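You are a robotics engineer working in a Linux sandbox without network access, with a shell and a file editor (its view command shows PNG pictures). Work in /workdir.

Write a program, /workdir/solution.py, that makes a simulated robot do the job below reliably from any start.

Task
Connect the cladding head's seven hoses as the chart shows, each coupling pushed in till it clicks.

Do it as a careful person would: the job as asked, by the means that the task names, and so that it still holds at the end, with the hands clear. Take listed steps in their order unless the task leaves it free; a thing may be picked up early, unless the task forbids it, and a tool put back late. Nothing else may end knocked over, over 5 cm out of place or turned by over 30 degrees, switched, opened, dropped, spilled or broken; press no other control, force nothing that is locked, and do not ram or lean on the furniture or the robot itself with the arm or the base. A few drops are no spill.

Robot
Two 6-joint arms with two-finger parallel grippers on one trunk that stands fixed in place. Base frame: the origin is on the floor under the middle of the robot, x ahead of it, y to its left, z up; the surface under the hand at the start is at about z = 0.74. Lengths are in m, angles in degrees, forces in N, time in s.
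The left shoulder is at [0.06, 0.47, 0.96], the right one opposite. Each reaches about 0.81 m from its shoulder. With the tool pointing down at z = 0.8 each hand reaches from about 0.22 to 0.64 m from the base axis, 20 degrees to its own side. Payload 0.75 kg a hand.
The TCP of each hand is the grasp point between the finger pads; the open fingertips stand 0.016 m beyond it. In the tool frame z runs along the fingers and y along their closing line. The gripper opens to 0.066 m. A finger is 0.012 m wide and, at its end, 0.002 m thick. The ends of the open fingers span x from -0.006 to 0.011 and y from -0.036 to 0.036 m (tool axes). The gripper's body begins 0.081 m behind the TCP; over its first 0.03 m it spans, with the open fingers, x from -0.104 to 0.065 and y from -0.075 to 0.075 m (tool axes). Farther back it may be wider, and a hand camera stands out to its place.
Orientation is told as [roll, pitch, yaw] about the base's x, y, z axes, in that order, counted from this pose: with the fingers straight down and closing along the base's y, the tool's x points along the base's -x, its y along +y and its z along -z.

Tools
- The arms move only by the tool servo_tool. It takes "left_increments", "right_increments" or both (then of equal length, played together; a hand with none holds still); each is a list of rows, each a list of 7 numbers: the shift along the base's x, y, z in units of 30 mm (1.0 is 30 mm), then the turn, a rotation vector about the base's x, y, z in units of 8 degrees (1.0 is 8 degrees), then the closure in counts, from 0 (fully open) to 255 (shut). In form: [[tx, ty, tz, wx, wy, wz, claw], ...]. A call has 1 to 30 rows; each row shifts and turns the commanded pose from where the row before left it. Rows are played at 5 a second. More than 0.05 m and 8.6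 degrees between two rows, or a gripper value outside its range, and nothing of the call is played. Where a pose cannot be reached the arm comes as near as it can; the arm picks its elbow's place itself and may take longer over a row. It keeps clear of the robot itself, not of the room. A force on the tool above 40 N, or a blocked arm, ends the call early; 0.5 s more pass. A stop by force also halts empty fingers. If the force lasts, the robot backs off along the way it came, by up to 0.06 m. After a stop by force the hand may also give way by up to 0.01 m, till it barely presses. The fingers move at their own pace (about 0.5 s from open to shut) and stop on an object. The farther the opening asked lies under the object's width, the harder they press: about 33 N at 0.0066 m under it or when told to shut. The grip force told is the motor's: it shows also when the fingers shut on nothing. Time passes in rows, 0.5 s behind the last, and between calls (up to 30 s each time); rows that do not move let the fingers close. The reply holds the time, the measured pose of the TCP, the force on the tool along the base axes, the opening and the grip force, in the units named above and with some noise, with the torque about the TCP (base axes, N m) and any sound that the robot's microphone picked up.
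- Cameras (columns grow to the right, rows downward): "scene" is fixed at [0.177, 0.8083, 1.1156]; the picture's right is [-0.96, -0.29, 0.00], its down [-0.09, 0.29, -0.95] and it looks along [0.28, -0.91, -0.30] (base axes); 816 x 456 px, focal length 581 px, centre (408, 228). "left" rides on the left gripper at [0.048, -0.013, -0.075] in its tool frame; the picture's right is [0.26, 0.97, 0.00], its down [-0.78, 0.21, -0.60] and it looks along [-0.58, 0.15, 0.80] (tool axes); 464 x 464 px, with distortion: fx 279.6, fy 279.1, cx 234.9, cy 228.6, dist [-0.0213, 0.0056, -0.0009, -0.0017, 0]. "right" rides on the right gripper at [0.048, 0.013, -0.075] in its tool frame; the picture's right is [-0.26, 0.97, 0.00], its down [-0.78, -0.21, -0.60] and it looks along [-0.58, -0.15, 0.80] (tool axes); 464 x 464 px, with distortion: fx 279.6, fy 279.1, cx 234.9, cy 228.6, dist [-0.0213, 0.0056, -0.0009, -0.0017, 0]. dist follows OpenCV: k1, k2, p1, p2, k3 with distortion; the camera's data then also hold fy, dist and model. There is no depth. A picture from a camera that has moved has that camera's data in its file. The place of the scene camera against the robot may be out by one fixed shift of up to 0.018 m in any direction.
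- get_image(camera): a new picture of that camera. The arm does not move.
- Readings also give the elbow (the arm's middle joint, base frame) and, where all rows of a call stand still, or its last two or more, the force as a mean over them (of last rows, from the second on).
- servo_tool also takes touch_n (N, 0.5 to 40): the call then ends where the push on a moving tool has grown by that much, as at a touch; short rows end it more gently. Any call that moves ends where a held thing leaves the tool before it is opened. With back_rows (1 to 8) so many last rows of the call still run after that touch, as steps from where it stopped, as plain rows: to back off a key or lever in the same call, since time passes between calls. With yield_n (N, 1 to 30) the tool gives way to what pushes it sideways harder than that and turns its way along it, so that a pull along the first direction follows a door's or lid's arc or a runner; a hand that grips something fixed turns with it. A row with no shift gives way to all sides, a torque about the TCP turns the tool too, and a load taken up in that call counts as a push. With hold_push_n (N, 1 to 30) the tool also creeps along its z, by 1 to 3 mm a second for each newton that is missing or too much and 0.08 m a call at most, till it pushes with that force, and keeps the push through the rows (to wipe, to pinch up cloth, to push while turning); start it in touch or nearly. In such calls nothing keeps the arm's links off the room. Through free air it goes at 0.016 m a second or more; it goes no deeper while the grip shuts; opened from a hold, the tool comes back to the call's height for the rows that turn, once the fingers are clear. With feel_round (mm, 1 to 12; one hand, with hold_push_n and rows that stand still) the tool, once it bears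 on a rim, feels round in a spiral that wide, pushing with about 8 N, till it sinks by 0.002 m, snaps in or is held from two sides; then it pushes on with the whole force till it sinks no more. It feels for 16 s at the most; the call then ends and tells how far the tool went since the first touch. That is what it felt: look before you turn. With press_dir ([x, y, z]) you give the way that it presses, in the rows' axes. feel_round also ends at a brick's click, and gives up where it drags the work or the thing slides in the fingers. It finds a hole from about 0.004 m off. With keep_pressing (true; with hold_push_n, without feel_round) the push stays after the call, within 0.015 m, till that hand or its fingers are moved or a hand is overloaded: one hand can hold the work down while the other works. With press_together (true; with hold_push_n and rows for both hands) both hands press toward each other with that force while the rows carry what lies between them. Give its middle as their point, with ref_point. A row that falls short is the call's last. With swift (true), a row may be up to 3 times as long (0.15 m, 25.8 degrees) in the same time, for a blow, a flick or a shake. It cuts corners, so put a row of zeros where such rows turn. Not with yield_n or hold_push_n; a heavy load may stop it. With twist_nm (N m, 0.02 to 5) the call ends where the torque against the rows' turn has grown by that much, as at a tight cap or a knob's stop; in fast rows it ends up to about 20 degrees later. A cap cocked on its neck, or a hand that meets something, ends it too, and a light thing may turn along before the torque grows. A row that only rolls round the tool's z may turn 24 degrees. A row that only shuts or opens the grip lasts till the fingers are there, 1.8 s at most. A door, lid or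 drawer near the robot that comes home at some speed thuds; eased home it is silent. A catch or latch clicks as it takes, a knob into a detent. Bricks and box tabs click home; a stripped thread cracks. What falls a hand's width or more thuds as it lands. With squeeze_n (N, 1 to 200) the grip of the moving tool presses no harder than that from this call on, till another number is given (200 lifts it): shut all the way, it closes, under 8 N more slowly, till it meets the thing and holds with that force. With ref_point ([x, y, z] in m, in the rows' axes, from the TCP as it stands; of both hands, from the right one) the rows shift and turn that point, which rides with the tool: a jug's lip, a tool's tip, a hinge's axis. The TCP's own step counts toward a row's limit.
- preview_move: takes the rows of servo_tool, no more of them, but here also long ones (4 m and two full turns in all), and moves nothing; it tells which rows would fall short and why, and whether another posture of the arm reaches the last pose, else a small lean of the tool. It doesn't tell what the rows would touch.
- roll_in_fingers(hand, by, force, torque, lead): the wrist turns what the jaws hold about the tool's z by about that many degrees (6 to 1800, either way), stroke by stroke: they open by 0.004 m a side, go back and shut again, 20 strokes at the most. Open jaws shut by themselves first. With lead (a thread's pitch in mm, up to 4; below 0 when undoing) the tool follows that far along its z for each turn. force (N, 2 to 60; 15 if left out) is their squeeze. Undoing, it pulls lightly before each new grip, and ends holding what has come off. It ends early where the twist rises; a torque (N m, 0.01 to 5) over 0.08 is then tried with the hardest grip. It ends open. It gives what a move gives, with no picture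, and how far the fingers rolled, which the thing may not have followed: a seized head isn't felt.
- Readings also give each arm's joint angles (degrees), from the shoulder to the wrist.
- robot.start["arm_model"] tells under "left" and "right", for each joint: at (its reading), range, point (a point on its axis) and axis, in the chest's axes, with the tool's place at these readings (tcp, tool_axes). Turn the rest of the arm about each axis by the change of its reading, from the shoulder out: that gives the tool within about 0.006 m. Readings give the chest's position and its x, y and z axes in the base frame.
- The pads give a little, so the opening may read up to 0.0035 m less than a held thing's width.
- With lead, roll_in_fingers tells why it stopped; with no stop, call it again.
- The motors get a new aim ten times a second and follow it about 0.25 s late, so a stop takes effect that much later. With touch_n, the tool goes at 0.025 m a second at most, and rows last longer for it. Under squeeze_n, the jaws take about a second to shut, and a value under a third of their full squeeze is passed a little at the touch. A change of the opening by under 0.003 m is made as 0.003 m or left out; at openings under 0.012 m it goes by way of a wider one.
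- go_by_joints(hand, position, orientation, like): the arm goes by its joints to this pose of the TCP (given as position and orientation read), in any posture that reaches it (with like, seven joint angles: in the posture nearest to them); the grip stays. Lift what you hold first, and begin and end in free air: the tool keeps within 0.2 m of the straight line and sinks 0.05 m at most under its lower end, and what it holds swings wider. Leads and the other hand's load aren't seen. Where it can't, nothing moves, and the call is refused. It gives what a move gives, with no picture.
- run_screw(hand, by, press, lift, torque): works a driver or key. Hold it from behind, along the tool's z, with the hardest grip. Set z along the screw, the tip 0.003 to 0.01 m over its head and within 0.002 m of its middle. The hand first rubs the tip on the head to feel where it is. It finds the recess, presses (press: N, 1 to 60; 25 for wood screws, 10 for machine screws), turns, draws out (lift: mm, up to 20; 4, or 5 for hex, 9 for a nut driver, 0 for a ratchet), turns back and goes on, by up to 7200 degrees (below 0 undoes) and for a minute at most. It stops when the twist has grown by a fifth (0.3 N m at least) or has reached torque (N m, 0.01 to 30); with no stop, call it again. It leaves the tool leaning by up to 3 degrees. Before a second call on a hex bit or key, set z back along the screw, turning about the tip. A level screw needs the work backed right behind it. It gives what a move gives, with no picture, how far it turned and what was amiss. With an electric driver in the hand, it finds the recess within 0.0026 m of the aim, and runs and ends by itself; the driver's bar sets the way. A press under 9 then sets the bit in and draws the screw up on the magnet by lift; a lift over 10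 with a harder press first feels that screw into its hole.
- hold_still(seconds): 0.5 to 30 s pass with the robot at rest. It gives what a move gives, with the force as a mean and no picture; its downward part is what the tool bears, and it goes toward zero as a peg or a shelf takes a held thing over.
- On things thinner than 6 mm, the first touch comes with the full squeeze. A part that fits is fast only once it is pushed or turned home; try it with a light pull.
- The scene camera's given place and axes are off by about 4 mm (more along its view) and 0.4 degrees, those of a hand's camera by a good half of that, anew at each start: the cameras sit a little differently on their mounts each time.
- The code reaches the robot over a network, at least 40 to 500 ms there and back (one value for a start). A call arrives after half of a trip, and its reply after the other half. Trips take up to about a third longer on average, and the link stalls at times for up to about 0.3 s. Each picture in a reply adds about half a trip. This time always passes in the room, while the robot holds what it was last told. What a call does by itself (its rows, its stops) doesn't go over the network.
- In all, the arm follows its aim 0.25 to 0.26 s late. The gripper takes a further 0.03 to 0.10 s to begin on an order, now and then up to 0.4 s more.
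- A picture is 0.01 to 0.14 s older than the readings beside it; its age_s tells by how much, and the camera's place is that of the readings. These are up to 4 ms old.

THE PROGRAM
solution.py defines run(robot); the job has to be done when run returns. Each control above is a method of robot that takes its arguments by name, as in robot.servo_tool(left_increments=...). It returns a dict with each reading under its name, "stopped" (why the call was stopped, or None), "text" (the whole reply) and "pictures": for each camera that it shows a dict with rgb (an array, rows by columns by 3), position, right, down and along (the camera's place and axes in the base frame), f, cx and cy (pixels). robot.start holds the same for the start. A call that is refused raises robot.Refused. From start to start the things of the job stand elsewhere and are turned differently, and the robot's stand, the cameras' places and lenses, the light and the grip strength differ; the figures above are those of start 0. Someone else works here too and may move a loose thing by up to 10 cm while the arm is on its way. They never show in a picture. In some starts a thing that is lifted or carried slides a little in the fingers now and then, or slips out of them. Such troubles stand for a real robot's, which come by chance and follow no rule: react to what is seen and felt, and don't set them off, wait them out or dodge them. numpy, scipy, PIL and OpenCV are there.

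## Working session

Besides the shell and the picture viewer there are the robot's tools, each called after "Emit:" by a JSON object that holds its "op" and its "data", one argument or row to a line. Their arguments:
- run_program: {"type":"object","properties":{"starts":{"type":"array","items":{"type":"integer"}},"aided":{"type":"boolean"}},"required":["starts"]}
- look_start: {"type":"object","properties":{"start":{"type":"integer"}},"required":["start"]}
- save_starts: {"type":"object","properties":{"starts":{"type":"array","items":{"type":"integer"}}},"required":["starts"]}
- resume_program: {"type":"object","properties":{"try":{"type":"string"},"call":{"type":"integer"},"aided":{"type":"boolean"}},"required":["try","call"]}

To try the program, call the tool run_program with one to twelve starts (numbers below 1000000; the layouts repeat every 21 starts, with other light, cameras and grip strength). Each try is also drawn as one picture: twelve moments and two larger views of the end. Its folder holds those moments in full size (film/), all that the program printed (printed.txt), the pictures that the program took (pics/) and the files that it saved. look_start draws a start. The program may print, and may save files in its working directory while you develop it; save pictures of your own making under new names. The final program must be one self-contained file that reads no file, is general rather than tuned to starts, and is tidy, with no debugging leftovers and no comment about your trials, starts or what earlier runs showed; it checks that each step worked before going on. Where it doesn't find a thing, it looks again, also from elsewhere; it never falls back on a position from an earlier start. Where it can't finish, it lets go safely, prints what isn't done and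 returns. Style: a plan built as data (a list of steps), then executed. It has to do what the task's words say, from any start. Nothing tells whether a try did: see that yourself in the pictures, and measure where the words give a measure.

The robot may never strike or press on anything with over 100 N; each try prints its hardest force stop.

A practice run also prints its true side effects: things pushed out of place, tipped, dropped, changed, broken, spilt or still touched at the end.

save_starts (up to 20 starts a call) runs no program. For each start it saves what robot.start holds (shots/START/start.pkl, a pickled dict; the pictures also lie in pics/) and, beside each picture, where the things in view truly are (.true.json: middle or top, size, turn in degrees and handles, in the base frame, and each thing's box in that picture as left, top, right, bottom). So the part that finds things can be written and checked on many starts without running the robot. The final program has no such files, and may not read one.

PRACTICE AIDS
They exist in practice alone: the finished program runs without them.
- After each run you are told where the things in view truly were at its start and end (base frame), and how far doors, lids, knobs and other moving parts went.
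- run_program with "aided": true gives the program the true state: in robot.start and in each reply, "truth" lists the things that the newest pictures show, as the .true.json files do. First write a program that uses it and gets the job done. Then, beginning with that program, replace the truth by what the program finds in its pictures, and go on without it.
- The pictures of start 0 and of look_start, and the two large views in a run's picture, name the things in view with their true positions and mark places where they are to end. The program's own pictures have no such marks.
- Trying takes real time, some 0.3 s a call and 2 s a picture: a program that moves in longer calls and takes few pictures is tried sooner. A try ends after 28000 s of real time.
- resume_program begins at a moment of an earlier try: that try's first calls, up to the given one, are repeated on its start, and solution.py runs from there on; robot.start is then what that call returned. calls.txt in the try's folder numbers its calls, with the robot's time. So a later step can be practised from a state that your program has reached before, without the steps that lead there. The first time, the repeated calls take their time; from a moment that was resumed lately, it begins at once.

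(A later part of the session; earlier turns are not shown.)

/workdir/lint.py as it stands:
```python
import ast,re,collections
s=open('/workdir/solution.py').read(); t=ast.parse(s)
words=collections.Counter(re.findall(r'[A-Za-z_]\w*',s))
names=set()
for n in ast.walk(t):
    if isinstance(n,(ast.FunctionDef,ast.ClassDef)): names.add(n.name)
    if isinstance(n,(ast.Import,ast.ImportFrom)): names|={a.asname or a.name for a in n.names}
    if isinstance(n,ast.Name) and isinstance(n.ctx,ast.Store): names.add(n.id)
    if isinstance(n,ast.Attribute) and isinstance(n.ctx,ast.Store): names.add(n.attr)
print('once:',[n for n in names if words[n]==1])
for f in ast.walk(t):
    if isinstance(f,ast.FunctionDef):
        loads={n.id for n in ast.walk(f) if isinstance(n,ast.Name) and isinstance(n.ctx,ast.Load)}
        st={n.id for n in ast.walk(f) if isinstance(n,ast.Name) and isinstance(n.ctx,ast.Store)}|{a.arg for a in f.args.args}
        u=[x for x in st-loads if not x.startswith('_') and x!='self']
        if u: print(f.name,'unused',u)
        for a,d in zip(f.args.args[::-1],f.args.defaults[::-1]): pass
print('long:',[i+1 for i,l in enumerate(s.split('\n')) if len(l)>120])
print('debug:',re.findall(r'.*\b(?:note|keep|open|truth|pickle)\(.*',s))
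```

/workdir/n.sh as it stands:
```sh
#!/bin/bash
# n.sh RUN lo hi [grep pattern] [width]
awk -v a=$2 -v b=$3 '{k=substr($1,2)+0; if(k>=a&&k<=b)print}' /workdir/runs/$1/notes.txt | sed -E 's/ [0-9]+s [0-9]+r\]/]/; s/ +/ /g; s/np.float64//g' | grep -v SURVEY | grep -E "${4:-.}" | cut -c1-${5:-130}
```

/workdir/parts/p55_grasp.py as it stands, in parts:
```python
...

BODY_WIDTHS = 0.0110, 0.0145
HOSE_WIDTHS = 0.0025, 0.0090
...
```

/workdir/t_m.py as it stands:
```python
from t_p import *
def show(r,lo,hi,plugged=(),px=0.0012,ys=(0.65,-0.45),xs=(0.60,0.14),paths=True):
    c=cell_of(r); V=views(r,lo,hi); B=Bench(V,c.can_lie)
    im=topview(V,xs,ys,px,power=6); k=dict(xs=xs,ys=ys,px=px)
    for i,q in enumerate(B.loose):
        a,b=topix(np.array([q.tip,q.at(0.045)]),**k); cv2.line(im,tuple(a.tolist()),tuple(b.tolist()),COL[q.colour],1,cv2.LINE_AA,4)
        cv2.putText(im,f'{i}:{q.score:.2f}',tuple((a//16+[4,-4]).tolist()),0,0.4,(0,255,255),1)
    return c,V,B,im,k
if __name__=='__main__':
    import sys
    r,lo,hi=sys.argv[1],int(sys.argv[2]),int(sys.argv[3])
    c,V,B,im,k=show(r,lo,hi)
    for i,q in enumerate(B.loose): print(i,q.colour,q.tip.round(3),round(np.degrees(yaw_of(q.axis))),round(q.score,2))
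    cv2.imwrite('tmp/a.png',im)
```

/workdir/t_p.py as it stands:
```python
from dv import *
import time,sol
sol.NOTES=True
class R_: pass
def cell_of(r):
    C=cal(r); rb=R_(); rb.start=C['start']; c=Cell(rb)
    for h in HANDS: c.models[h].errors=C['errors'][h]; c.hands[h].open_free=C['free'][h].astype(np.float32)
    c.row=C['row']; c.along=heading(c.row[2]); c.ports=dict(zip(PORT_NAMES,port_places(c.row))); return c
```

```bash
cd /workdir && grep -h " held " runs/029_*/notes.txt runs/030_*/notes.txt | sed -E 's/.*held +([0-9.]+).*/\1/' | sort | uniq -c; cat t_v.py
```

```text
      2 0.0122
      8 0.0123
     40 0.0124
    166 0.0125
    169 0.0126
      8 0.0127
      1 0.0132
      1 0.014
      1 [108 119s 171r]    >> stopped in row 5 (left hand): it sank and bears again, or is held from two sides; the commanded pose is now the measured one ['the left tool went since the first touch: [0.0091, 0.0009, 0.0017]', 'stopped in row 5 (left hand): it sank and bears again, or is held from two sides; the commanded pose is now the measured one']
      1 [202 215s 323r]    >> stopped in row 3 (left hand): the held thing left the tool; the commanded pose is now the measured one ['stopped in row 3 (left hand): the held thing left the tool; the commanded pose is now the measured one']
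      1 [429 540s 737r]    >> stopped in row 8 (left hand): the held thing left the tool; the commanded pose is now the measured one ['heard: thud, thud', 'stopped in row 8 (left hand): the held thing left the tool; the commanded pose is now the measured one']
      1 [429 540s 737r] TROUBLE stopped in row 8 (left hand): the held thing left the tool; the commanded pose is now the measured one
      1 [608 799s 1038r]    >> stopped in row 1 (left hand): the held thing left the tool; the commanded pose is now the measured one ['stopped in row 1 (left hand): the held thing left the tool; the commanded pose is now the measured one']
      1 [608 799s 1038r] TROUBLE stopped in row 1 (left hand): the held thing left the tool; the commanded pose is now the measured one
      1 [679 846s 1125r]    >> stopped in row 6 (left hand): the held thing left the tool; the commanded pose is now the measured one ['heard: thud', 'stopped in row 6 (left hand): the held thing left the tool; the commanded pose is now the measured one']
      1 [679 846s 1125r] TROUBLE stopped in row 6 (left hand): the held thing left the tool; the commanded pose is now the measured one
      1 [736 1114s 1388r]    >> stopped in row 5 (left hand): it sank and bears again, or is held from two sides; the commanded pose is now the measured one ['the left tool went since the first touch: [0.0063, 0.0005, 0.0]', 'stopped in row 5 (left hand): it sank and bears again, or is held from two sides; the commanded pose is now the measured one']
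      1 [742 971s 1249r]    >> stopped in row 5 (left hand): it sank and bears again, or is held from two sides; the commanded pose is now the measured one ['the left tool went since the first touch: [0.0065, -0.0004, 0.0007]', 'stopped in row 5 (left hand): it sank and bears again, or is held from two sides; the commanded pose is now the measured one']
      1 [811 1025s 1414r]    >> stopped in row 5 (left hand): it sank and bears again, or is held from two sides; the commanded pose is now the measured one ['the left tool went since the first touch: [0.0054, 0.0001, 0.0008]', 'stopped in row 5 (left hand): it sank and bears again, or is held from two sides; the commanded pose is now the measured one']
      1 [817 1068s 1412r]    >> stopped in row 3 (right hand): the held thing left the tool; the commanded pose is now the measured one ['stopped in row 3 (right hand): the held thing left the tool; the commanded pose is now the measured one']
      1 [844 1270s 1598r]    >> stopped in row 5 (left hand): it sank and bears again, or is held from two sides; the commanded pose is now the measured one ['the left tool went since the first touch: [0.026, 0.0042, 0.0078]', 'stopped in row 5 (left hand): it sank and bears again, or is held from two sides; the commanded pose is now the measured one']
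      1 [885 944s 1332r]    >> stopped in row 5 (right hand): it sank and bears again, or is held from two sides; the commanded pose is now the measured one ['the right tool went since the first touch: [0.0059, 0.0, -0.0012]', 'stopped in row 5 (right hand): it sank and bears again, or is held from two sides; the commanded pose is now the measured one']
      1 [914 1198s 1541r]    >> stopped in row 3 (right hand): the held thing left the tool; the commanded pose is now the measured one ['stopped in row 3 (right hand): the held thing left the tool; the commanded pose is now the measured one']
      1 [940 1412s 1762r]    >> stopped in row 5 (left hand): it sank and bears again, or is held from two sides; the commanded pose is now the measured one ['the left tool went since the first touch: [0.0061, -0.0021, 0.0104]', 'stopped in row 5 (left hand): it sank and bears again, or is held from two sides; the commanded pose is now the measured one']
import sys
from t_m import *
ims=[]
for a in sys.argv[1:]:
    r,ns=a.split(':')
    for n in ns.split(','):
        v=views(r,int(n),int(n))[0]; ims.append(label(bgr(v).copy(),f'{r[4:]}:{n}'))
ims+=[ims[0]*0]*(-len(ims)%3)
cv2.imwrite('tmp/a.png',np.vstack([np.hstack(ims[i:i+3]) for i in range(0,len(ims),3)]))
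```

```bash
cd /workdir && python3 t_v.py 030_start229:400,402,409; grep -l "held 0.0132" runs/029*/notes.txt runs/030*/notes.txt; grep -h -B3 -A3 "held 0.0132" runs/029*/notes.txt runs/030*/notes.txt | cut -c1-200; ./n.sh 030_start229 625 660 "" 200
```

```text
runs/029_start16/notes.txt
[309 356s 521r]    close [0.4755 0.0159 0.7467] -0.01 0.75
[309 356s 521r] take left white [0.4753 0.0159 0.7471] -16 slope -0.0 score 0.75 hold 0.03 0.015 0.015
[314 362s 530r]    down [ 0.9 -1.4  3.2] [-4.3  4.7  7.7]
[316 362s 535r]    held 0.0132 [-25.   -2.8  24.4] [-0.963 -0.062  0.262] 0.56 0.51
[323 376s 562r]    line 1 0.028 moved [ 0.9  0.1 -1.1] -1.7 score 0.77 hole False
[326 378s 566r]    line 1 0.013 moved [ 0.7  0.  -0.8] -1.7 score 0.72 hole False
[329 380s 571r]    front [-1.   0.1  0.7] [-1.   0.5  0. ]
[635] FIRST white 3 left side -1 curl -1 giver left cost 5.7 at [ 0.4203 -0.0872 0.7463] of 2
[638] close [ 0.4202 -0.0877 0.7469] -0.01 0.93
[640] close [ 0.4199 -0.0875 0.7474] -0.0 0.92
[640] take left white [ 0.4201 -0.0875 0.7473] -20 slope 0.0 score 0.93 hold 0.03 0.014 0.015
[645] down [-0.9 0.4 0.2] [-2.2 4.9 1.9]
[647] held 0.0125 [-27.7 -0.2 23.6] [-0.932 -0.003 0.362] 0.76 0.87
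[649] >> stopped in row 7 (left hand): the arm was blocked; the commanded pose is now the measured one ['stopped in row 7 (left hand): the arm was blocked; the commanded pose is now the measured one']
[649] TROUBLE stopped in row 7 (left hand): the arm was blocked; the commanded pose is now the measured one
```

View /workdir/tmp/a.png

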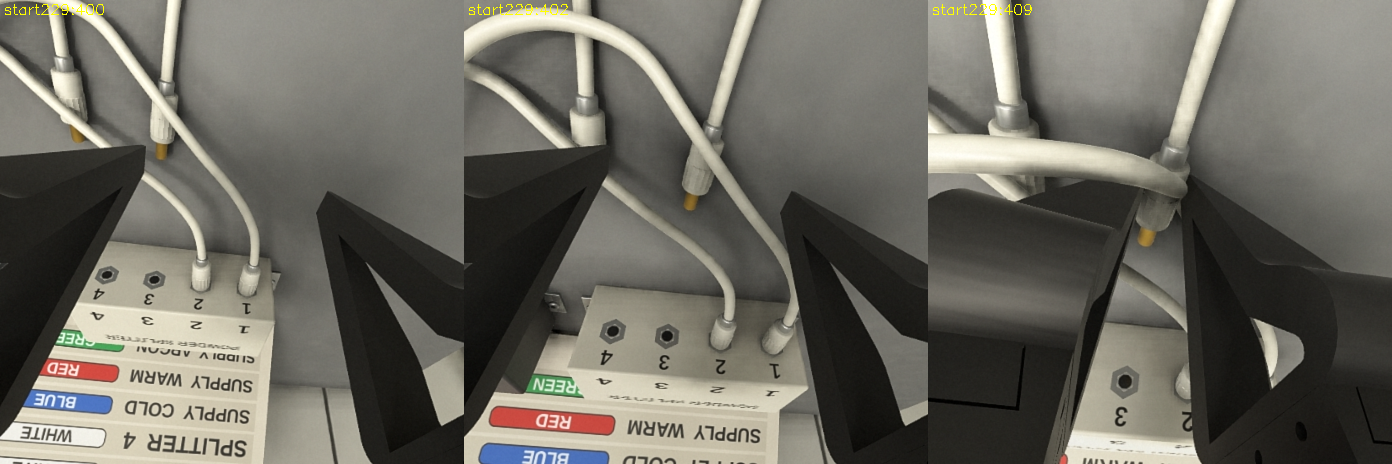

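```bash
cd /workdir && cat parts/p50_hand.py; sed -n '645,660p' runs/030_start229/calls.txt | cut -c1-260; ./n.sh 030_start229 649 700 "" 160 | head -30
```

```text
# ---------------------------------------------------------------- the hands

OPEN, SHUT = 0.066, 0.0
# How far each joint trails its command through friction, and how stiff it is (N m a radian).
SLACK = np.radians([0.1, 0.7, 0.35, 0.15, 0.15, 0.15])
STIFFNESS = np.array([70.0, 250.0, 330.0, 65.0, 115.0, 18.0])
NO_FORCE = np.zeros(3)
# The first joint is the weakest: it gives no more once it trails its command by this much.
MOST_LAG = np.radians(6.3)
PADS = np.array([0.0034, 0.0, 0.0095])


def steps_between(poses):
    return [(b[0] - a[0], turn_of(b[1] @ a[1].T)) for a, b in zip(poses, poses[1:])]


class Hand:
    """One arm. Its poses are true ones, with the gauged errors taken out."""

    def __init__(self, robot, name, heard):
        self.robot, self.name, self.side, self.heard = robot, name, SIDE[name], heard
        self.model = ArmModel(robot.start, name)
        self.opening = OPEN
        self.lens = View(robot.start["pictures"][name], name, None)
        self.open_free = None
        self.slack = np.zeros(6)
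        self.take_readings(robot.start)
        self.aim = self.told

    def take_readings(self, reply):
        angles = Rotation.from_euler("xyz", reply[f"{self.name}_orientation"], degrees=True)
        self.told = np.array(reply[f"{self.name}_position"]), angles.as_matrix() @ TOOL_DOWN
        self.q = self.model.refined(np.radians(reply[f"{self.name}_joint angles"])[JOINTS], *self.told)
        self.p, self.R = self.model.true_tool(self.q)
        self.force = np.array(reply[f"{self.name}_force"])
        self.width = reply[f"{self.name}_gripper_width"]
        self.stopped = reply.get("stopped")
        self.heard.update(re.findall(r"\w+", str(reply.get("heard") or "")))

    def look(self):
        view = self.model.view(self.robot.get_image(camera=self.name)["pictures"][self.name], self.name, self.q)
        if self.open_free is not None and self.opening == OPEN:
            view.free = self.open_free
        return view

    def would_see(self, p, R, points):
        """The share of some points that the camera would show past the open fingers."""
        uv = self.lens.project(points, self.model.camera_on(p, R, self.model.errors))
        return sample(self.open_free, uv).mean()

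    def posture(self, p, R, near=None):
        """The joint readings that put the tool at a pose with the wrist bent forward, or None."""
        model = self.model
        for seed in (near, model.seed(p, R)):
            q = None if seed is None else model.solve(p, R, seed)
            if q is not None and q[4] > 0:
                return q - model.offsets(model.weight_torques(q), model.errors)
        return None

    def strain(self, p, R):
        """How near a pose is to the end of the arm's reach: 0 well within it, infinite beyond."""
        q, model = self.posture(p, R), self.model
        if q is None or q[4] < 0.25 or (np.abs(q - model.limits.T) < 0.06).any():
            return np.inf
        stretch = np.linalg.norm(model.chain(q)[2][4] - model.points[1])
        return np.inf if stretch > 0.587 else max(0, stretch - 0.54) / 0.025 + max(0, 0.45 - q[4]) / 0.1

    def easiest(self, options, backs=(0.0,)):
        """Of options (cost, p, R) the one that costs least with its strain, there or backs behind it."""
        best = np.inf, None, None
        for cost, p, R in options:
            if cost < best[0]:
                cost += max(self.strain(p - back * R[:, 2], R) for back in backs)
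                best = min(best, (cost, p, R), key=lambda option: option[0])
        return best

    def send(self, steps, **options):
        """Plays steps (shift, turn) of the command, a row to each."""
        claw = int(round(255 * (1 - self.opening / OPEN)))
        rows = []
        for shift, spin in steps:
            n = int(max(np.linalg.norm(shift) / 0.048, np.linalg.norm(spin) / 0.146)) + 1
            rows += [[*map(float, shift / n / 0.03), *map(float, np.degrees(spin) / n / 8), claw]] * n
            self.aim = self.aim[0] + shift, turn(spin) @ self.aim[1]
        for i in range(0, len(rows), 30):
            try:
                self.take_readings(self.robot.servo_tool(**{f"{self.name}_increments": rows[i:i + 30]}, **options))
            except self.robot.Refused as refusal:
                self.aim = self.told
                raise Trouble(f"a move was refused ({refusal})") from refusal
            if self.stopped:
                self.aim, self.slack = self.told, np.zeros(6)
                break

    def play(self, postures, push=NO_FORCE, **options):
        """Goes through postures, a row to each, and presses harder by push on the way."""
        give = self.model.jacobian(self.q)[:3].T @ push / STIFFNESS
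        poses, last = [self.model.chain(self.q + self.slack)], self.q
        for i, q in enumerate(postures):
            self.slack = np.clip(self.slack + 4 * (q - last), -SLACK, SLACK)
            poses.append(self.model.chain(q + self.slack + give * (i + 1) / len(postures)))
            last = q
        self.send(steps_between(poses), **options)

    def travel(self, poses, speed=0.25):
        """Goes through poses in free air, turning the joints evenly from one to the next."""
        path, last = [], self.q
        for p, R in poses:
            q = None if p is None else self.posture(p, R)
            if q is None:
                raise Trouble("a place is out of reach")
            (p0, R0), (p1, R1) = self.model.chain(last)[:2], self.model.chain(q)[:2]
            n = int(max(np.linalg.norm(p1 - p0) / (0.2 * speed), np.linalg.norm(turn_of(R1 @ R0.T)) / 0.12,
                        np.abs(q - last).max() / 0.2)) + 1
            path += [last + (q - last) * (i + 1) / n for i in range(n)]
            last = q
        self.play(path)
        if self.stopped:
            raise Trouble(self.stopped)

    def step(self, p, R, push=NO_FORCE, rows=1, **options):
        """Goes straight to a pose nearby."""
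        spin, path = turn_of(R @ self.R.T), [self.q]
        for share in np.arange(1, rows + 1) / rows:
            path.append(self.posture(self.p + share * (p - self.p), turn(share * spin) @ self.R, path[-1]))
            if path[-1] is None:
                raise Trouble("a place is out of reach")
        self.play(path[1:], push, **options)

    def settle(self, p, R, within=0.001, tries=3):
        """Works the tool up to a pose against the joints' friction."""
        for _ in range(tries):
            if np.linalg.norm(p - self.p) < within and np.linalg.norm(turn_of(R @ self.R.T)) < 15 * within:
                break
            self.step(p, R)

    def feel_round(self, along):
        """Presses on and feels round till the held thing sinks into a hole."""
        self.send([(np.zeros(3), np.zeros(3))] * 5, hold_push_n=8, feel_round=4, press_dir=[*map(float, along)])
        give = self.model.jacobian(self.q)[:3].T @ self.force / STIFFNESS
        self.aim, self.slack = self.model.chain(self.q - give)[:2], np.zeros(6)

    def lead(self):
        """How far the command is ahead of the tool."""
        return self.aim[0] - self.told[0], turn_of(self.aim[1] @ self.told[1].T)

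    def spare_push(self, along):
        """How much harder the arm can push."""
        lever = self.model.jacobian(self.q)[:3, 0]
        lag = abs(lever @ self.lead()[0]) / (lever @ lever)
        return (MOST_LAG - lag) * STIFFNESS[0] / max(abs(lever @ along), 0.05)

    def rock(self, along):
        """Rolls the pads to and fro about a line through them and keeps up the push."""
        spin = 0.12 * along
        swing = np.linalg.lstsq(self.model.jacobian(self.q), np.r_[np.cross(self.R @ PADS, spin), spin], rcond=1e-3)[0]
        swing *= min(1.0, 0.3 / np.abs(swing).max())
        swing += np.clip(4 * swing, -SLACK, SLACK)
        aim = self.model.refined(self.q, *self.aim)
        self.send(steps_between([self.model.chain(aim + way * swing) for way in (0, 1, 1, -1, -1, 1, 1, -1, -1, 0)]))

    def ease(self, lead):
        """Takes the push off by giving the command the lead that it had in free air."""
        shift, spin = self.lead()
        self.send([((lead[0] - shift) / 2, (lead[1] - spin) / 2)] * 2)

    def grip(self, opening):
        self.opening = opening
        self.send([(np.zeros(3), np.zeros(3))])

    def rise(self, by=0.06):
        """Draws the fingers back along their length."""
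        self.step(self.p - by * self.R[:, 2], self.R, rows=3)


645 845.1 s servo_tool
646 846.3 s servo_tool
647 846.5 s get_image
648 848.1 s servo_tool
649 850.2 s servo_tool
650 851.6 s servo_tool
651 854.3 s servo_tool
652 856.9 s servo_tool
653 858.3 s servo_tool
654 859.8 s servo_tool
655 860.1 s get_image
656 861.6 s servo_tool
657 861.9 s get_image
658 863.6 s servo_tool
659 863.9 s get_image
660 865.6 s servo_tool
[649] >> stopped in row 7 (left hand): the arm was blocked; the commanded pose is now the measured one ['stopped in row 7 (left hand): the arm was blocked; the 
[649] TROUBLE stopped in row 7 (left hand): the arm was blocked; the commanded pose is now the measured one
[678] FIRST white 3 left side -1 curl -1 giver left cost 4.4 at [ 0.4381 -0.015 0.7472] of 2
[681] close [ 0.4376 -0.0185 0.7465] -0.01 0.89
[683] close [ 0.4373 -0.0169 0.7484] -0.01 0.8
[683] take left white [ 0.4383 -0.0177 0.7473] -46 slope 0.0 score 0.79 hold 0.03 0.015 0.015
[688] down [ 0. -1.5 0.9] [-2.3 4.1 0.5]
[690] held 0.0125 [-25.7 0.8 20. ] [-0.965 0.025 0.26 ] 0.6 0.61
[697] line 3 0.028 moved [-2.7 -0. 0.3] -0.5 score 0.56 hole [-0.4 0.1 -0.6]
[700] line 3 0.013 moved [-2.7 -0. 0.3] -0.5 score 0.52 hole [-0.4 0.5 -0.6]
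```

```bash
cd /workdir && python3 t_v.py 030_start229:638,640,647; cat dev.py; cat t_m.py
```

```text
exec(open('/workdir/devhook.py').read())
_run = run
def run(robot):
    _run(Spy(robot)); note('END')
from t_p import *
def show(r,lo,hi,plugged=(),px=0.0012,ys=(0.65,-0.45),xs=(0.60,0.14),paths=True):
    c=cell_of(r); V=views(r,lo,hi); B=Bench(V,c.can_lie)
    im=topview(V,xs,ys,px,power=6); k=dict(xs=xs,ys=ys,px=px)
    for i,q in enumerate(B.loose):
        a,b=topix(np.array([q.tip,q.at(0.045)]),**k); cv2.line(im,tuple(a.tolist()),tuple(b.tolist()),COL[q.colour],1,cv2.LINE_AA,4)
        cv2.putText(im,f'{i}:{q.score:.2f}',tuple((a//16+[4,-4]).tolist()),0,0.4,(0,255,255),1)
    return c,V,B,im,k
if __name__=='__main__':
    import sys
    r,lo,hi=sys.argv[1],int(sys.argv[2]),int(sys.argv[3])
    c,V,B,im,k=show(r,lo,hi)
    for i,q in enumerate(B.loose): print(i,q.colour,q.tip.round(3),round(np.degrees(yaw_of(q.axis))),round(q.score,2))
    cv2.imwrite('tmp/a.png',im)
```

View /workdir/tmp/a.png

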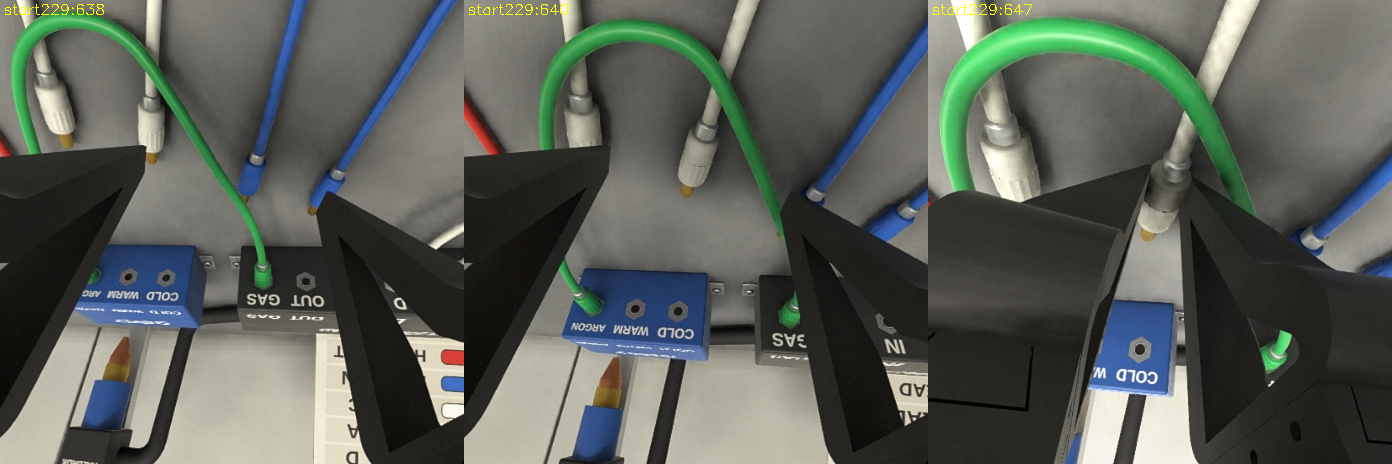

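```bash
cd /workdir && sed -i 's/BODY_WIDTHS = 0.0110, 0.0145/BODY_WIDTHS = 0.0110, 0.0135/' parts/p55_grasp.py && python3 build.py final && python3 lint.py; cp solution.py old/final_b.py; wc solution.py; grep -nE "note\(|keep\(|truth|open\(|pickle|print\(" solution.py; cat build.py; sed -n '124,500p' solution.py
```

```text
once: ['__str__']
long: []
debug: []
 2041 11694 97774 solution.py
2039:        print("Not done:", step.title, f"({step.trouble})" if step.trouble else "")
2041:        print("All seven hoses are connected.")
import glob,textwrap,sys,re
def source(extra='',strip=False):
    s=''.join(open(f).read() for f in sorted(glob.glob('/workdir/parts/p*.py')))
    s=s.replace('@@INK@@','\n'.join(textwrap.wrap(open('/workdir/parts/ink.b64').read(),100)))
    if strip: s=''.join(l for l in s.splitlines(True) if not re.match(r'\s*(note|keep)\(',l))
    return s.rstrip()+'\n'+extra
if __name__=='__main__':
    open('/workdir/sol.py','w').write(source('\n\ndef note(*a): NOTES and print(*a)\nNOTES = False\n'))
    if len(sys.argv)>1: open('/workdir/solution.py','w').write(source(strip=True) if sys.argv[1]=='final' else source('\n\n'+open(sys.argv[1]).read()))

# ---------------------------------------------------------------- the arm's model

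JOINTS = [0, 1, 3, 4, 5, 6]
# Joint offsets, the camera's shift and turn on its mount, and the joints' give per N m.
ERROR_MEAN = np.r_[np.zeros(12), np.radians([0.0, 0.04, 0.28, 0.12])]
ERROR_SPREAD = np.r_[np.radians([0.8, 0.5, 0.5, 2.0, 2.0, 2.5]), [0.0025] * 3,
                     np.radians([0.3] * 3), np.radians([0.02, 0.04, 0.1, 0.1])]


class ArmModel:
    """Kinematics of one arm, and how its true poses differ from those that are read."""

    def __init__(self, start, hand):
        model, chest = start["arm_model"][hand], np.array(start["chest position"])
        self.q0 = np.radians(model["at"])[JOINTS]
        self.points = np.array(model["point"])[JOINTS] + chest
        self.axes = unit(np.array(model["axis"])[JOINTS])
        self.limits = np.radians(model["range"])[JOINTS]
        self.p0 = np.array(model["tcp"]) + chest
        self.R0 = Rotation.from_matrix(np.array(model["tool_axes"]).T).as_matrix()
        p, R = camera_pose(start["pictures"][hand])
        self.mount = self.R0.T @ (p - self.p0), self.R0.T @ R
        self.errors = ERROR_MEAN.copy()

    def chain(self, q):
        """The tool's pose, and a point on each joint's axis with that axis."""
        R, t = np.eye(3), np.zeros(3)
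        points, axes = np.empty((6, 3)), np.empty((6, 3))
        for i in range(6):
            points[i], axes[i] = R @ self.points[i] + t, R @ self.axes[i]
            R = R @ turn(self.axes[i] * (q[i] - self.q0[i]))
            t = points[i] - R @ self.points[i]
        return R @ self.p0 + t, R @ self.R0, points, axes

    def solve(self, p, R, q):
        """Joint angles near q for a pose, or None."""
        for _ in range(40):
            at, axes_now, points, axes = self.chain(q)
            miss = np.r_[p - at, 0.2 * cv2.Rodrigues(R @ axes_now.T)[0].ravel()]
            if np.linalg.norm(miss) < 5e-5:
                return q
            J = np.vstack([np.cross(axes, at - points).T, 0.2 * axes.T])
            step = J.T @ np.linalg.solve(J @ J.T + 2e-6 * np.eye(6), miss)
            step *= min(1.0, 0.4 / np.abs(step).max())
            q = np.clip(q + step, self.limits[:, 0], self.limits[:, 1])
        return None

    def seed(self, p, R):
        """Joint angles with the elbow up and the wrist bent forward that come near a pose, or None."""
        shoulder, elbow, wrist = self.points[[1, 2, 4]]
        upper, fore = np.linalg.norm(elbow - shoulder), np.linalg.norm(wrist - elbow)

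        def angles(span):
            length = np.linalg.norm(span)
            lift = np.arccos(np.clip((upper ** 2 + length ** 2 - fore ** 2) / (2 * upper * length), -1, 1))
            bend = np.arccos(np.clip((length ** 2 - upper ** 2 - fore ** 2) / (2 * upper * fore), -1, 1))
            return np.array([yaw_of(span) * self.axes[0, 2], -lift - np.arcsin(span[2] / length), bend])
        span = p + R @ self.R0.T @ (wrist - self.p0) - shoulder
        if not 0.12 < np.linalg.norm(span) < upper + fore:
            return None
        q = np.r_[self.q0[:3] + angles(span) - angles(wrist - shoulder), 0.0, 0.0, 0.0]
        q[0] = wrap(q[0])
        _, straight, _, axes = self.chain(q)
        forearm, bending = unit(axes[3]), np.cross(axes[4], straight[:, 2])
        aside = R[:, 2] - forearm * (R[:, 2] @ forearm)
        q[3] = np.arctan2(np.cross(bending, aside) @ forearm, bending @ aside)
        q[4] = np.arccos(np.clip(R[:, 2] @ straight[:, 2], -1, 1))
        _, bent, _, axes = self.chain(q)
        q[5] = turn_of(R @ bent.T) @ axes[5]
        return q

    def weight_torques(self, q):
        _, R, points, axes = self.chain(q)
        links = [(1, 0.8, (points[1] + points[2]) / 2), (2, 0.8, (points[2] + points[4]) / 2),
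                 (5, 1.0, points[4] + 0.09 * R[:, 2] - 0.015 * R[:, 0])]
        torques = np.zeros(6)
        for last, mass, centre in links:
            levers = np.cross(centre - points, -9.8 * mass * UP)
            torques[:last + 1] += (axes * levers).sum(1)[:last + 1]
        return torques

    def offsets(self, torques, errors):
        return errors[:6] + np.r_[0, errors[12:], 0] * torques

    def true_tool(self, q):
        """Where the tool is when its joints read q."""
        return self.chain(q + self.offsets(self.weight_torques(q), self.errors))[:2]

    def refined(self, q, p, R):
        """Joint readings with the digits that the tool's pose adds to them."""
        fine = self.solve(p, R, q)
        return q if fine is None else fine

    def camera_on(self, p, R, errors):
        return p + R @ (self.mount[0] + errors[6:9]), R @ turn(errors[9:12]) @ self.mount[1]

    def place(self, view):
        """Gives a view the true poses of its tool and its camera."""
        view.tool = self.true_tool(view.joints)
        view.p, view.R = self.camera_on(*view.tool, self.errors)
        return view

    def view(self, picture, hand, q):
        p, R = camera_pose(picture)
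        R = R @ self.mount[1].T
        return self.place(View(picture, hand, self.refined(q, p - R @ self.mount[0], R)))

    def jacobian(self, q):
        at, _, points, axes = self.chain(q)
        return np.vstack([np.cross(axes, at - points).T, axes.T])


# ---------------------------------------------------------------- the chart

# The chart's print at one pixel a millimetre. It is the landmark by which the arms are gauged.
CHART_INK = """
eNrtms+L3MgVx1+lQlcCimTIRQattH+CzF40IEbOKf9GG8P6lsj4sDIZptVpcOcwdF8XYtb/Rk5J9Sq4L8PMNZCwVCPwXPagjiEr
E6HKq9aPVms0wzosOWS7YFmrukvfeq+e3uc99QAcx3H87wfl3Su99+nPYKT+NzqcJXIWg09kLLmXWawAna4lVxNAuGfkrDAk0FIn
3CZyI/PdoqDwgImgNCRbTlcyI8KfFFQ4JYBFZ5JLITOQmbBwThp4KxwsSWM4p2mW5VFh2YYSwgmyyZSQb+sGbtgxFoSfEpEbuzUQ
6UrIN/C7y1XCQxB+CAz3qYTm8ZaPhVotLJyjcbhbYyg/3FAeCT8qLQ+UEMAXhEchfjVktvKMBWgRznmsckMGHuihzxZkvdzgvnZC
uosiKLSAMAMBNIbMGnmtkI5CJKEob0c3VoTKElemUxQhMhfMEAbgbY3vOM5FtZAAHyzPpwtys3iJ+wJZTHJL3RQciUITLjP8tyx0
0/kLtEIxSWY7ofR1GMQoJKcJCsFOCEqjVEKSr1ZStBb5eE6V0CfrWY4WReAUSshmKESyyiLfOXMK2LuOygRdZ0WbIqKxch2VKyWE
4cGAoet8dN1Krja8FgrxjFCI4XcXRhJ7O9cFpcVidUa4j0id0QNh4ZxeC7FpytV/mTiLBG6yEoo3fBcMkW4pIRv3nqi5Wuj09BTF
gnPjzXzBVlllUaTbAVNRl2xElqHZGHUerq+FiEzkNaQYklkkzjCUbQzvNTyXQgWDUxgYwzGTOsG59oyMLCjEyMmNgi4on3AQ3qQI
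mZMroVgCnlEOARdWyPB6fEw8x3EcA0MGvLSs3iRP8mCZ1ResmPQ+Nt6XznbDDyd163dr71/NVbCMeouE92Jm+73J1ZU+1tqrzap3
T40y9yS9JSRuoJ3TTOu2EPmqLyQvR+fGXjbmtyxyH37Xnyz4k1y2sqZ2y3UJ/eO3vcnN5Yhe7a/6Qjp97Z78+bZFQttbdPs43HT2
8LIvdKWNLzuui/uuGznb17eEJutib5GR3xIKS/NiKBjabz6eHJ+Z4/hBB8smMR9NJBZMKiLdgaI5TmQcMvxwwpuSeF5acCNlKbeS
gxHfXuTpAZaoUmDNVc/YZ5Mt14MPcl1iGUzqmH7wK7ztG14LYbbJDUfVKLX0dM5eY04hHIuRDH5ZCZHFZ6Nn74tGCOs6LiJ8uOtt
eBCecLyyRqDKYK+aNVP3c8trLEpj8o8RLhC1vUQw2gqFQPdC46S5re2ByYUJRl0EgcPD5zshpuq2Rujn/wzeaUG1iMpUkgUW0jAR
9aLJXFo7oclGikYI/v60HCe1RUEZ5N54bAFrk0Ux2VRChZO3QobtvtMai7BUpMsRCoVN6ifrwqotuolboW2KFsHedUE29mDUfAoW
ml+7zmqFmOV+rnVcx6RaMDYb6TU0QoiQ5lbPk9F41TmjMBpHe6FTHzuAReu6s6GoS/mIzhEbWdRGHZbnO9dtMRiCbDDqCmGir1vX
sWwM8i0FjUkMBiIHhCCRl2Suwlsc08FxHMcdmOAdTOT3YiIewIQARwxjgsXqgS0HMdFUc4iJxxOniwmGmAgbTKwOMOGFd2FCpSBW
784/xAS7DxNjbxATIIYxYXFMjm2u62HCrmZ/cQsTI7JPqiAPMcHvwYRa18NE6eCX6rRpfHUbEx2hQ0w0VfrHYIKIezHhDWKiaRGG
McEGMXHw9o70MdEEw0dhook64wATtLwXE/ExHRzHcdzdTQTfCxM6DHYTd2MCEyFk92ICHuPj6fS7CScexIQ7vgcTTX/Sx8ToLkyo
9uNh/JGYwG4Cv9hi4mUHE/7d3UQMLh/EBLsTE8ICqsFtTKCVp4PdxNd0qYRCMYiJ+t3xMCbapNrrJthdmFCua2rvHibc8B5M6E0j
1sPEdRcTcRsMOl0iJkQ4iIk7oq7ChNWAr4MJDcWL4fDeYYJw95gOjuM47u4mEBM3O0xow+UWjA18Kh0Y7CbI0ANrBbmhfphlxSAm
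mlx3gInp+h3J1IdbMYgJts/ez/7dpCDNBWfKMTPofUywHSbOhzCRAPmTegnRJO8eJrQhTFgunEzxQw8GMUGuhjCRlNRSZWxbqB6+
dDLFACaKIHNXmLNaocNuguoD3cQq+YbZB0KHmHgpBjCBFuGNOxaBXWOCKUw0b24OMZGAUXZd18NEU+QfYMIKQWzVGY0GMXHw87/R
BsPXGnPO98HQwwQMR90H/qgbdT1M/HQ4vP9AVXgHx2xwHD/KQWVnfM81pLum7HYTT3hVzqt3yWdMPP70U7Cx/yD4zE66i/LObxO6
XacGJ50uc0wNI2B5sIkD9bMF3p9c31zudsk73cRGVEL02jPThS88Adv1wqRLrMZxCO3c50g2WXR/m3BqIY9OL6zVFbkAXQufxx5i
RAl56/Ryt0vR6SY2eS0Ue+bq0hKfcJUmTTqLd15IL879de2GupvwUOhVbZES2lyhBzBNnuAdKiGCQqwWan+b2LyuXVd6plyqP5dR
Ql/SaUwPLJKdbkI339Yn8n66zKT6s5UDIe96b9EqlaqbQKFFLcQ8U+hQC+0t+uu511q06yaURWbNUng0uwChhDRtjK7zKiHgTzS6
d13VTWzmVZ6mc8vjmhKCzdqw9mdECXf2ZxRG6ozMujoIMqkBN/IQE3qwkXUwSCqi030wxFU3sZnVQCiZQKHJ71W9kjvbfDDqkCMq
6kz7Y8K7eun0JBY/5HN0HMfxI8LEwHAPXiPviuTeA+s+kPEYuwSauQ+rv9B0UuqkpWt6JHllYYLwqsyQ2SSWdWagy8KguE05I292
r5DoN+4jGbxX9WqUCrmex1BtamzuEjGmIBcRkvmYgSzX9GtMUPPF3NPGsF6c6noU7XIdJsjgIqhzHb0AZ4aJk6dkGleYcB/NvM/g
N6BFyVjczKukWvq//pDWbnA9Tr70LDBHrlm9/7d3Qi7jsL58oWtneSW0eUWXToOJBZzMppzET2shKHYWxT7o37515fq6wkSJ5fi2
PqQglzNNCbFGiFSuw9x8ln+xzH/7t0pI2MGbRmi+zE6SAyHmPuI+xU6BXS/z9NXL2iLvJu9YxIoDix68mJtITCUUyYX57MvadYsD
103SqXLdrHbd3N/iEo5Cc6Tm25P6jPzH3TMajbwIbNvzKiFnU6JQkMbgPedX2lOzCob378i0EwzihQqGlazfQxVsBQ9I8QDIT+6K
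OldeUkdgIWII878P7yMm/h/HfwCJJRNK
"""
CHART = 1 - np.unpackbits(np.frombuffer(zlib.decompress(base64.b64decode(CHART_INK)), np.uint8)
                          ).reshape(240, 420).astype(np.float32)
CHART_TILT = np.radians(30)
CHART_TOP_Z = 1.005
CHART_LETTERS = "BDAC"  # as they stand in CHART, from the top


def letter_cell(row):
    return slice(63 + 30 * row, 85 + 30 * row), slice(362, 388)


def chart_frame(place):
    """Top left corner and axes (right, down, into the sheet) of a chart at x, y, yaw."""
    right = heading(place[2] - np.pi / 2)
    down = -heading(place[2]) * np.sin(CHART_TILT) - UP * np.cos(CHART_TILT)
    return np.array([place[0], place[1], CHART_TOP_Z]), np.c_[right, down, np.cross(right, down)]


def on_sheet(pixels):
    pixels = np.asarray(pixels, float)
    return np.concatenate([(pixels + 0.5) / 1000, np.zeros(pixels.shape[:-1] + (1,))], -1)


def flat_chart(view, pose):
    """The chart as a camera sees it from a pose in the chart's own frame, laid flat."""
    grid = np.stack(np.meshgrid(np.arange(420), np.arange(240)), -1)
    uv = view.project(on_sheet(grid), pose)
    paper = cv2.morphologyEx(view.grey, cv2.MORPH_CLOSE, np.ones((11, 11)))
    seen = cv2.erode(paper, np.ones((3, 3))) > 0.5 * np.percentile(view.grey, 90)
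    return sample(view.grey, uv), sample(seen.astype(np.float32), uv) > 0.99


class ChartFinder:
    """Tells from where a picture shows the chart."""

    def __init__(self):
        self.sift = cv2.SIFT_create()
        self.soft = cv2.GaussianBlur(CHART, (0, 0), 0.9)
        self.keys, self.descriptors = self.sift.detectAndCompute((60 + 160 * self.soft).astype(np.uint8), None)
        corners = cv2.goodFeaturesToTrack(self.soft, 130, 0.1, 16, blockSize=11).reshape(-1, 2)
        self.patches = [(x, y) for x, y in corners.astype(int) if 16 <= x < 404 and 16 <= y < 224]

    def rough_pose(self, view):
        """Matches the print with the picture, laid flat on a plane that leans like the chart."""
        corner, axes = chart_frame([0.82, 0.65, 0.0])
        corner = corner - 0.15 * axes[:, 1]
        grid = np.stack(np.meshgrid(np.arange(1000), np.arange(520)), -1)
        uv = view.project(corner + on_sheet(grid) @ axes.T, view.told)
        flat = sample(view.grey, uv) * 220 / np.percentile(view.grey, 90)
        keys, descriptors = self.sift.detectAndCompute(np.clip(flat, 0, 255).astype(np.uint8), None)
        if len(keys) < 12:
            return None
        pairs = [m for near in cv2.BFMatcher().knnMatch(descriptors, self.descriptors, k=4) for m in near
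                 if m.distance < min(330, 1.25 * near[0].distance)
                 and abs(wrap(np.radians(keys[m.queryIdx].angle - self.keys[m.trainIdx].angle))) < 0.5]
        if len(pairs) < 12:
            return None
        printed = np.array([self.keys[m.trainIdx].pt for m in pairs])
        shown = np.array([keys[m.queryIdx].pt for m in pairs])
        warp, inliers = cv2.findHomography(printed, shown, cv2.USAC_DEFAULT, 3.0, maxIters=20000)
        if warp is None or len(np.unique(printed[inliers.ravel() > 0].round(), axis=0)) < 12:
            return None
        good = inliers.ravel() > 0
        found, r, t = cv2.solvePnP(on_sheet(printed[good]), sample(uv.astype(np.float32), shown[good]),
                                   view.K, view.dist)
        return (-turn(r).T @ t.ravel(), turn(r).T) if found else None

    def matches(self, view, pose, reach):
        flat, seen = flat_chart(view, pose)
        points, shown = [], []
        for x, y in self.patches:
            window = slice(y - 11 - reach, y + 12 + reach), slice(x - 11 - reach, x + 12 + reach)
            if seen[window].all():
                dx, dy, score = peak(cv2.matchTemplate(
                    flat[window], self.soft[y - 11:y + 12, x - 11:x + 12], cv2.TM_CCOEFF_NORMED))
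                if score > 0.72:
                    points.append((x, y))
                    shown.append((x + dx - reach, y + dy - reach))
        if len(points) < 10:
            return None
        return on_sheet(points), view.project(on_sheet(shown), pose)

    def sighting(self, view, pose=None):
        """The camera's pose in the chart's frame with its covariance, or None."""
        pose = pose or self.rough_pose(view)
        for reach in (5, 3, 2):
            found = pose and self.matches(view, pose, reach)
            if not found:
                return None
            points, uv = found

            def moved(x, pose=pose):
                return pose[0] + x[:3], turn(x[3:]) @ pose[1]
            fit = least_squares(lambda x: (view.project(points, moved(x)) - uv).ravel(), np.zeros(6),
                                loss="cauchy", f_scale=0.3)
            pose = moved(fit.x)
        if np.median(np.abs(fit.fun)) > 0.25:
            return None
        noise = np.linalg.inv(fit.jac.T @ fit.jac / 0.2 ** 2 + np.eye(6))
        return pose, noise + np.diag([0.0003] * 3 + [np.radians(0.05)] * 3) ** 2


def read_letters(sightings):
    """The head's ports that the chart gives for splitter ports 1 to 4, or None."""
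    soft = cv2.GaussianBlur(CHART, (0, 0), 0.9)
    scores = np.zeros((4, 4))
    for view, pose, _ in sightings:
        flat, seen = flat_chart(view, pose)
        for row, letter in itertools.product(range(4), repeat=2):
            rows, columns = letter_cell(row)
            cell = slice(rows.start - 2, rows.stop + 2), slice(columns.start - 3, columns.stop + 3)
            if seen[cell].all():
                match = cv2.matchTemplate(flat[cell], soft[letter_cell(letter)], cv2.TM_CCOEFF_NORMED)
                scores[row, letter] = max(scores[row, letter], match.max())
    rows, letters = linear_sum_assignment(-scores)
    if np.sort(scores[rows, letters])[1] < 0.8:
        return None
    return [CHART_LETTERS[i] for i in letters]


# ---------------------------------------------------------------- the row of ports

PORT_Z = 0.7775
PORT_NAMES = ["1", "2", "3", "4", "A", "B", "C", "D", "IN", "OUT", "GAS", "COLD", "WARM", "ARGON"]
PORT_OFFSETS = np.arange(14) * 0.038 + np.repeat([0.0, 0.054, 0.108], [4, 7, 3])
HOLE = cv2.GaussianBlur((np.hypot(*np.mgrid[-12:13, -12:13]) > 6.8).astype(np.float32), (0, 0), 1.2)
HOLE_PIXEL = 0.0005


def port_places(row):
    """The mouths of the ports in a row whose first one is at x, y and whose bores run along yaw."""
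    return np.array([row[0], row[1], PORT_Z]) + PORT_OFFSETS[:, None] * heading(row[2] - np.pi / 2)


def face_grid(centre, yaw, half_width, half_height):
    across, down = np.meshgrid(np.arange(-half_width, half_width + 1), np.arange(-half_height, half_height + 1))
    return centre + HOLE_PIXEL * (across[..., None] * heading(yaw - np.pi / 2) - down[..., None] * UP)


def hole_scores(view, grid):
    """How much each place of a grid on the blocks' front looks like an empty port."""
    uv = view.project(grid)
    seen = cv2.erode((sample(view.free, uv) > 0.99).astype(np.uint8), np.ones(HOLE.shape))[12:-12, 12:-12]
    return cv2.matchTemplate(sample(view.grey, uv), HOLE, cv2.TM_CCOEFF_NORMED) * seen


def find_hole(view, centre, yaw, reach):
    """The pixel of an empty port within reach of where it should be, or None."""
    n = int(reach / HOLE_PIXEL)
    x, y, score = peak(hole_scores(view, face_grid(centre, yaw, n + 12, n + 12)))
    if score < 0.75:
        return None
    return view.project(centre + HOLE_PIXEL * ((x - n) * heading(yaw - np.pi / 2) - (y - n) * UP))


def find_row(views):
    """The row of ports that most sights of a hole agree with, and how many ports were seen."""
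    origins, rays = [], []
    grid = face_grid(np.array([0.55, 0.0, PORT_Z]), 0.0, 1200, 120)
    for view in views:
        scores = hole_scores(view, grid)
        tops = (scores > 0.75) & (scores == cv2.dilate(scores, np.ones((15, 15))))
        for spot in grid[12:-12, 12:-12][tops]:
            if np.linalg.norm(spot - view.p) < 0.4:
                origins.append(view.p)
                rays.append(unit(spot - view.p))
    if len(rays) < 6:
        return None, 0
    origins, rays = np.array(origins), np.array(rays)
    spots = origins + rays * ((PORT_Z - origins[:, 2]) / np.minimum(rays[:, 2], -0.05))[:, None]
    best = (0, 0, None)
    for yaw in np.radians(np.arange(-12, 12.1, 0.5)):
        firsts = (spots[:, None] - PORT_OFFSETS[:, None] * heading(yaw - np.pi / 2)).reshape(-1, 3)
        apart = firsts[:, None] - firsts
        near = (np.abs(apart @ heading(yaw)) < 0.006) & (np.abs(apart @ heading(yaw + np.pi / 2)) < 0.005)
        per_port = near.reshape(len(firsts), -1, 14).sum(1)
        votes = np.sqrt(per_port).sum(1)
        i = votes.argmax()
        if votes[i] > best[0]:
            best = (votes[i], np.count_nonzero(per_port[i]), np.r_[firsts[near[i]].mean(0)[:2], yaw])
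    return best[2], best[1]


def gauge(models, sightings, row=None, holes=()):
    """Fits the arms' errors and the places of the chart and the ports to what was seen.

    sightings holds (view, pose in the chart's frame, covariance), holes (view, port, pixel).
    Returns the chart's place, the row of ports and how badly each sighting and hole fits."""
    views = {id(item[0]): item[0] for item in (*sightings, *holes)}
    torques = {key: models[view.hand].weight_torques(view.joints) for key, view in views.items()}
    weights = [np.linalg.inv(np.linalg.cholesky(covariance)) for _, _, covariance in sightings]
    guesses = []
    for view, (p, R), _ in sightings:
        axes = view.told[1] @ R.T
        guesses.append([*(view.told[0] - axes @ p)[:2], yaw_of(axes[:, 2])])

    def errors_of(x, hand):
        return ERROR_MEAN + ERROR_SPREAD * x[6:].reshape(2, -1)[HANDS.index(hand)]

    def misfits(x):
        cameras = {}
        for key, view in views.items():
            model, errors = models[view.hand], errors_of(x, view.hand)
            tool = model.chain(view.joints + model.offsets(torques[key], errors))
            cameras[key] = model.camera_on(*tool[:2], errors)
        (corner, axes), ports = chart_frame(x[:3]), port_places(x[3:6])
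        rows = []
        for (view, (p, R), _), weight in zip(sightings, weights):
            at, looks = cameras[id(view)]
            rows.append(weight @ np.r_[(at - corner) @ axes - p, cv2.Rodrigues(axes.T @ looks @ R.T)[0].ravel()])
        return rows + [(view.project(ports[port], cameras[id(view)]) - uv) / 0.6 for view, port, uv in holes]

    first = np.r_[np.median(guesses, 0), np.zeros(3) if row is None else row]
    x = np.r_[first, np.zeros(2 * len(ERROR_MEAN))]
    trust = np.ones(len(sightings) + len(holes))

    def weighted(x):
        return np.concatenate([rows * t for rows, t in zip(misfits(x), trust)] + [x[:6] - first, x[6:]])
    for _ in range(4):
        x = least_squares(weighted, x, max_nfev=4, x_scale="jac").x
        badness = np.array([np.sqrt(np.mean(rows ** 2)) for rows in misfits(x)])
        trust = 1 / np.sqrt(1 + (badness / max(2.0, 1.5 * np.median(badness))) ** 4)
    for hand in HANDS:
        models[hand].errors = errors_of(x, hand)
    return x[:3], x[3:6], badness
```

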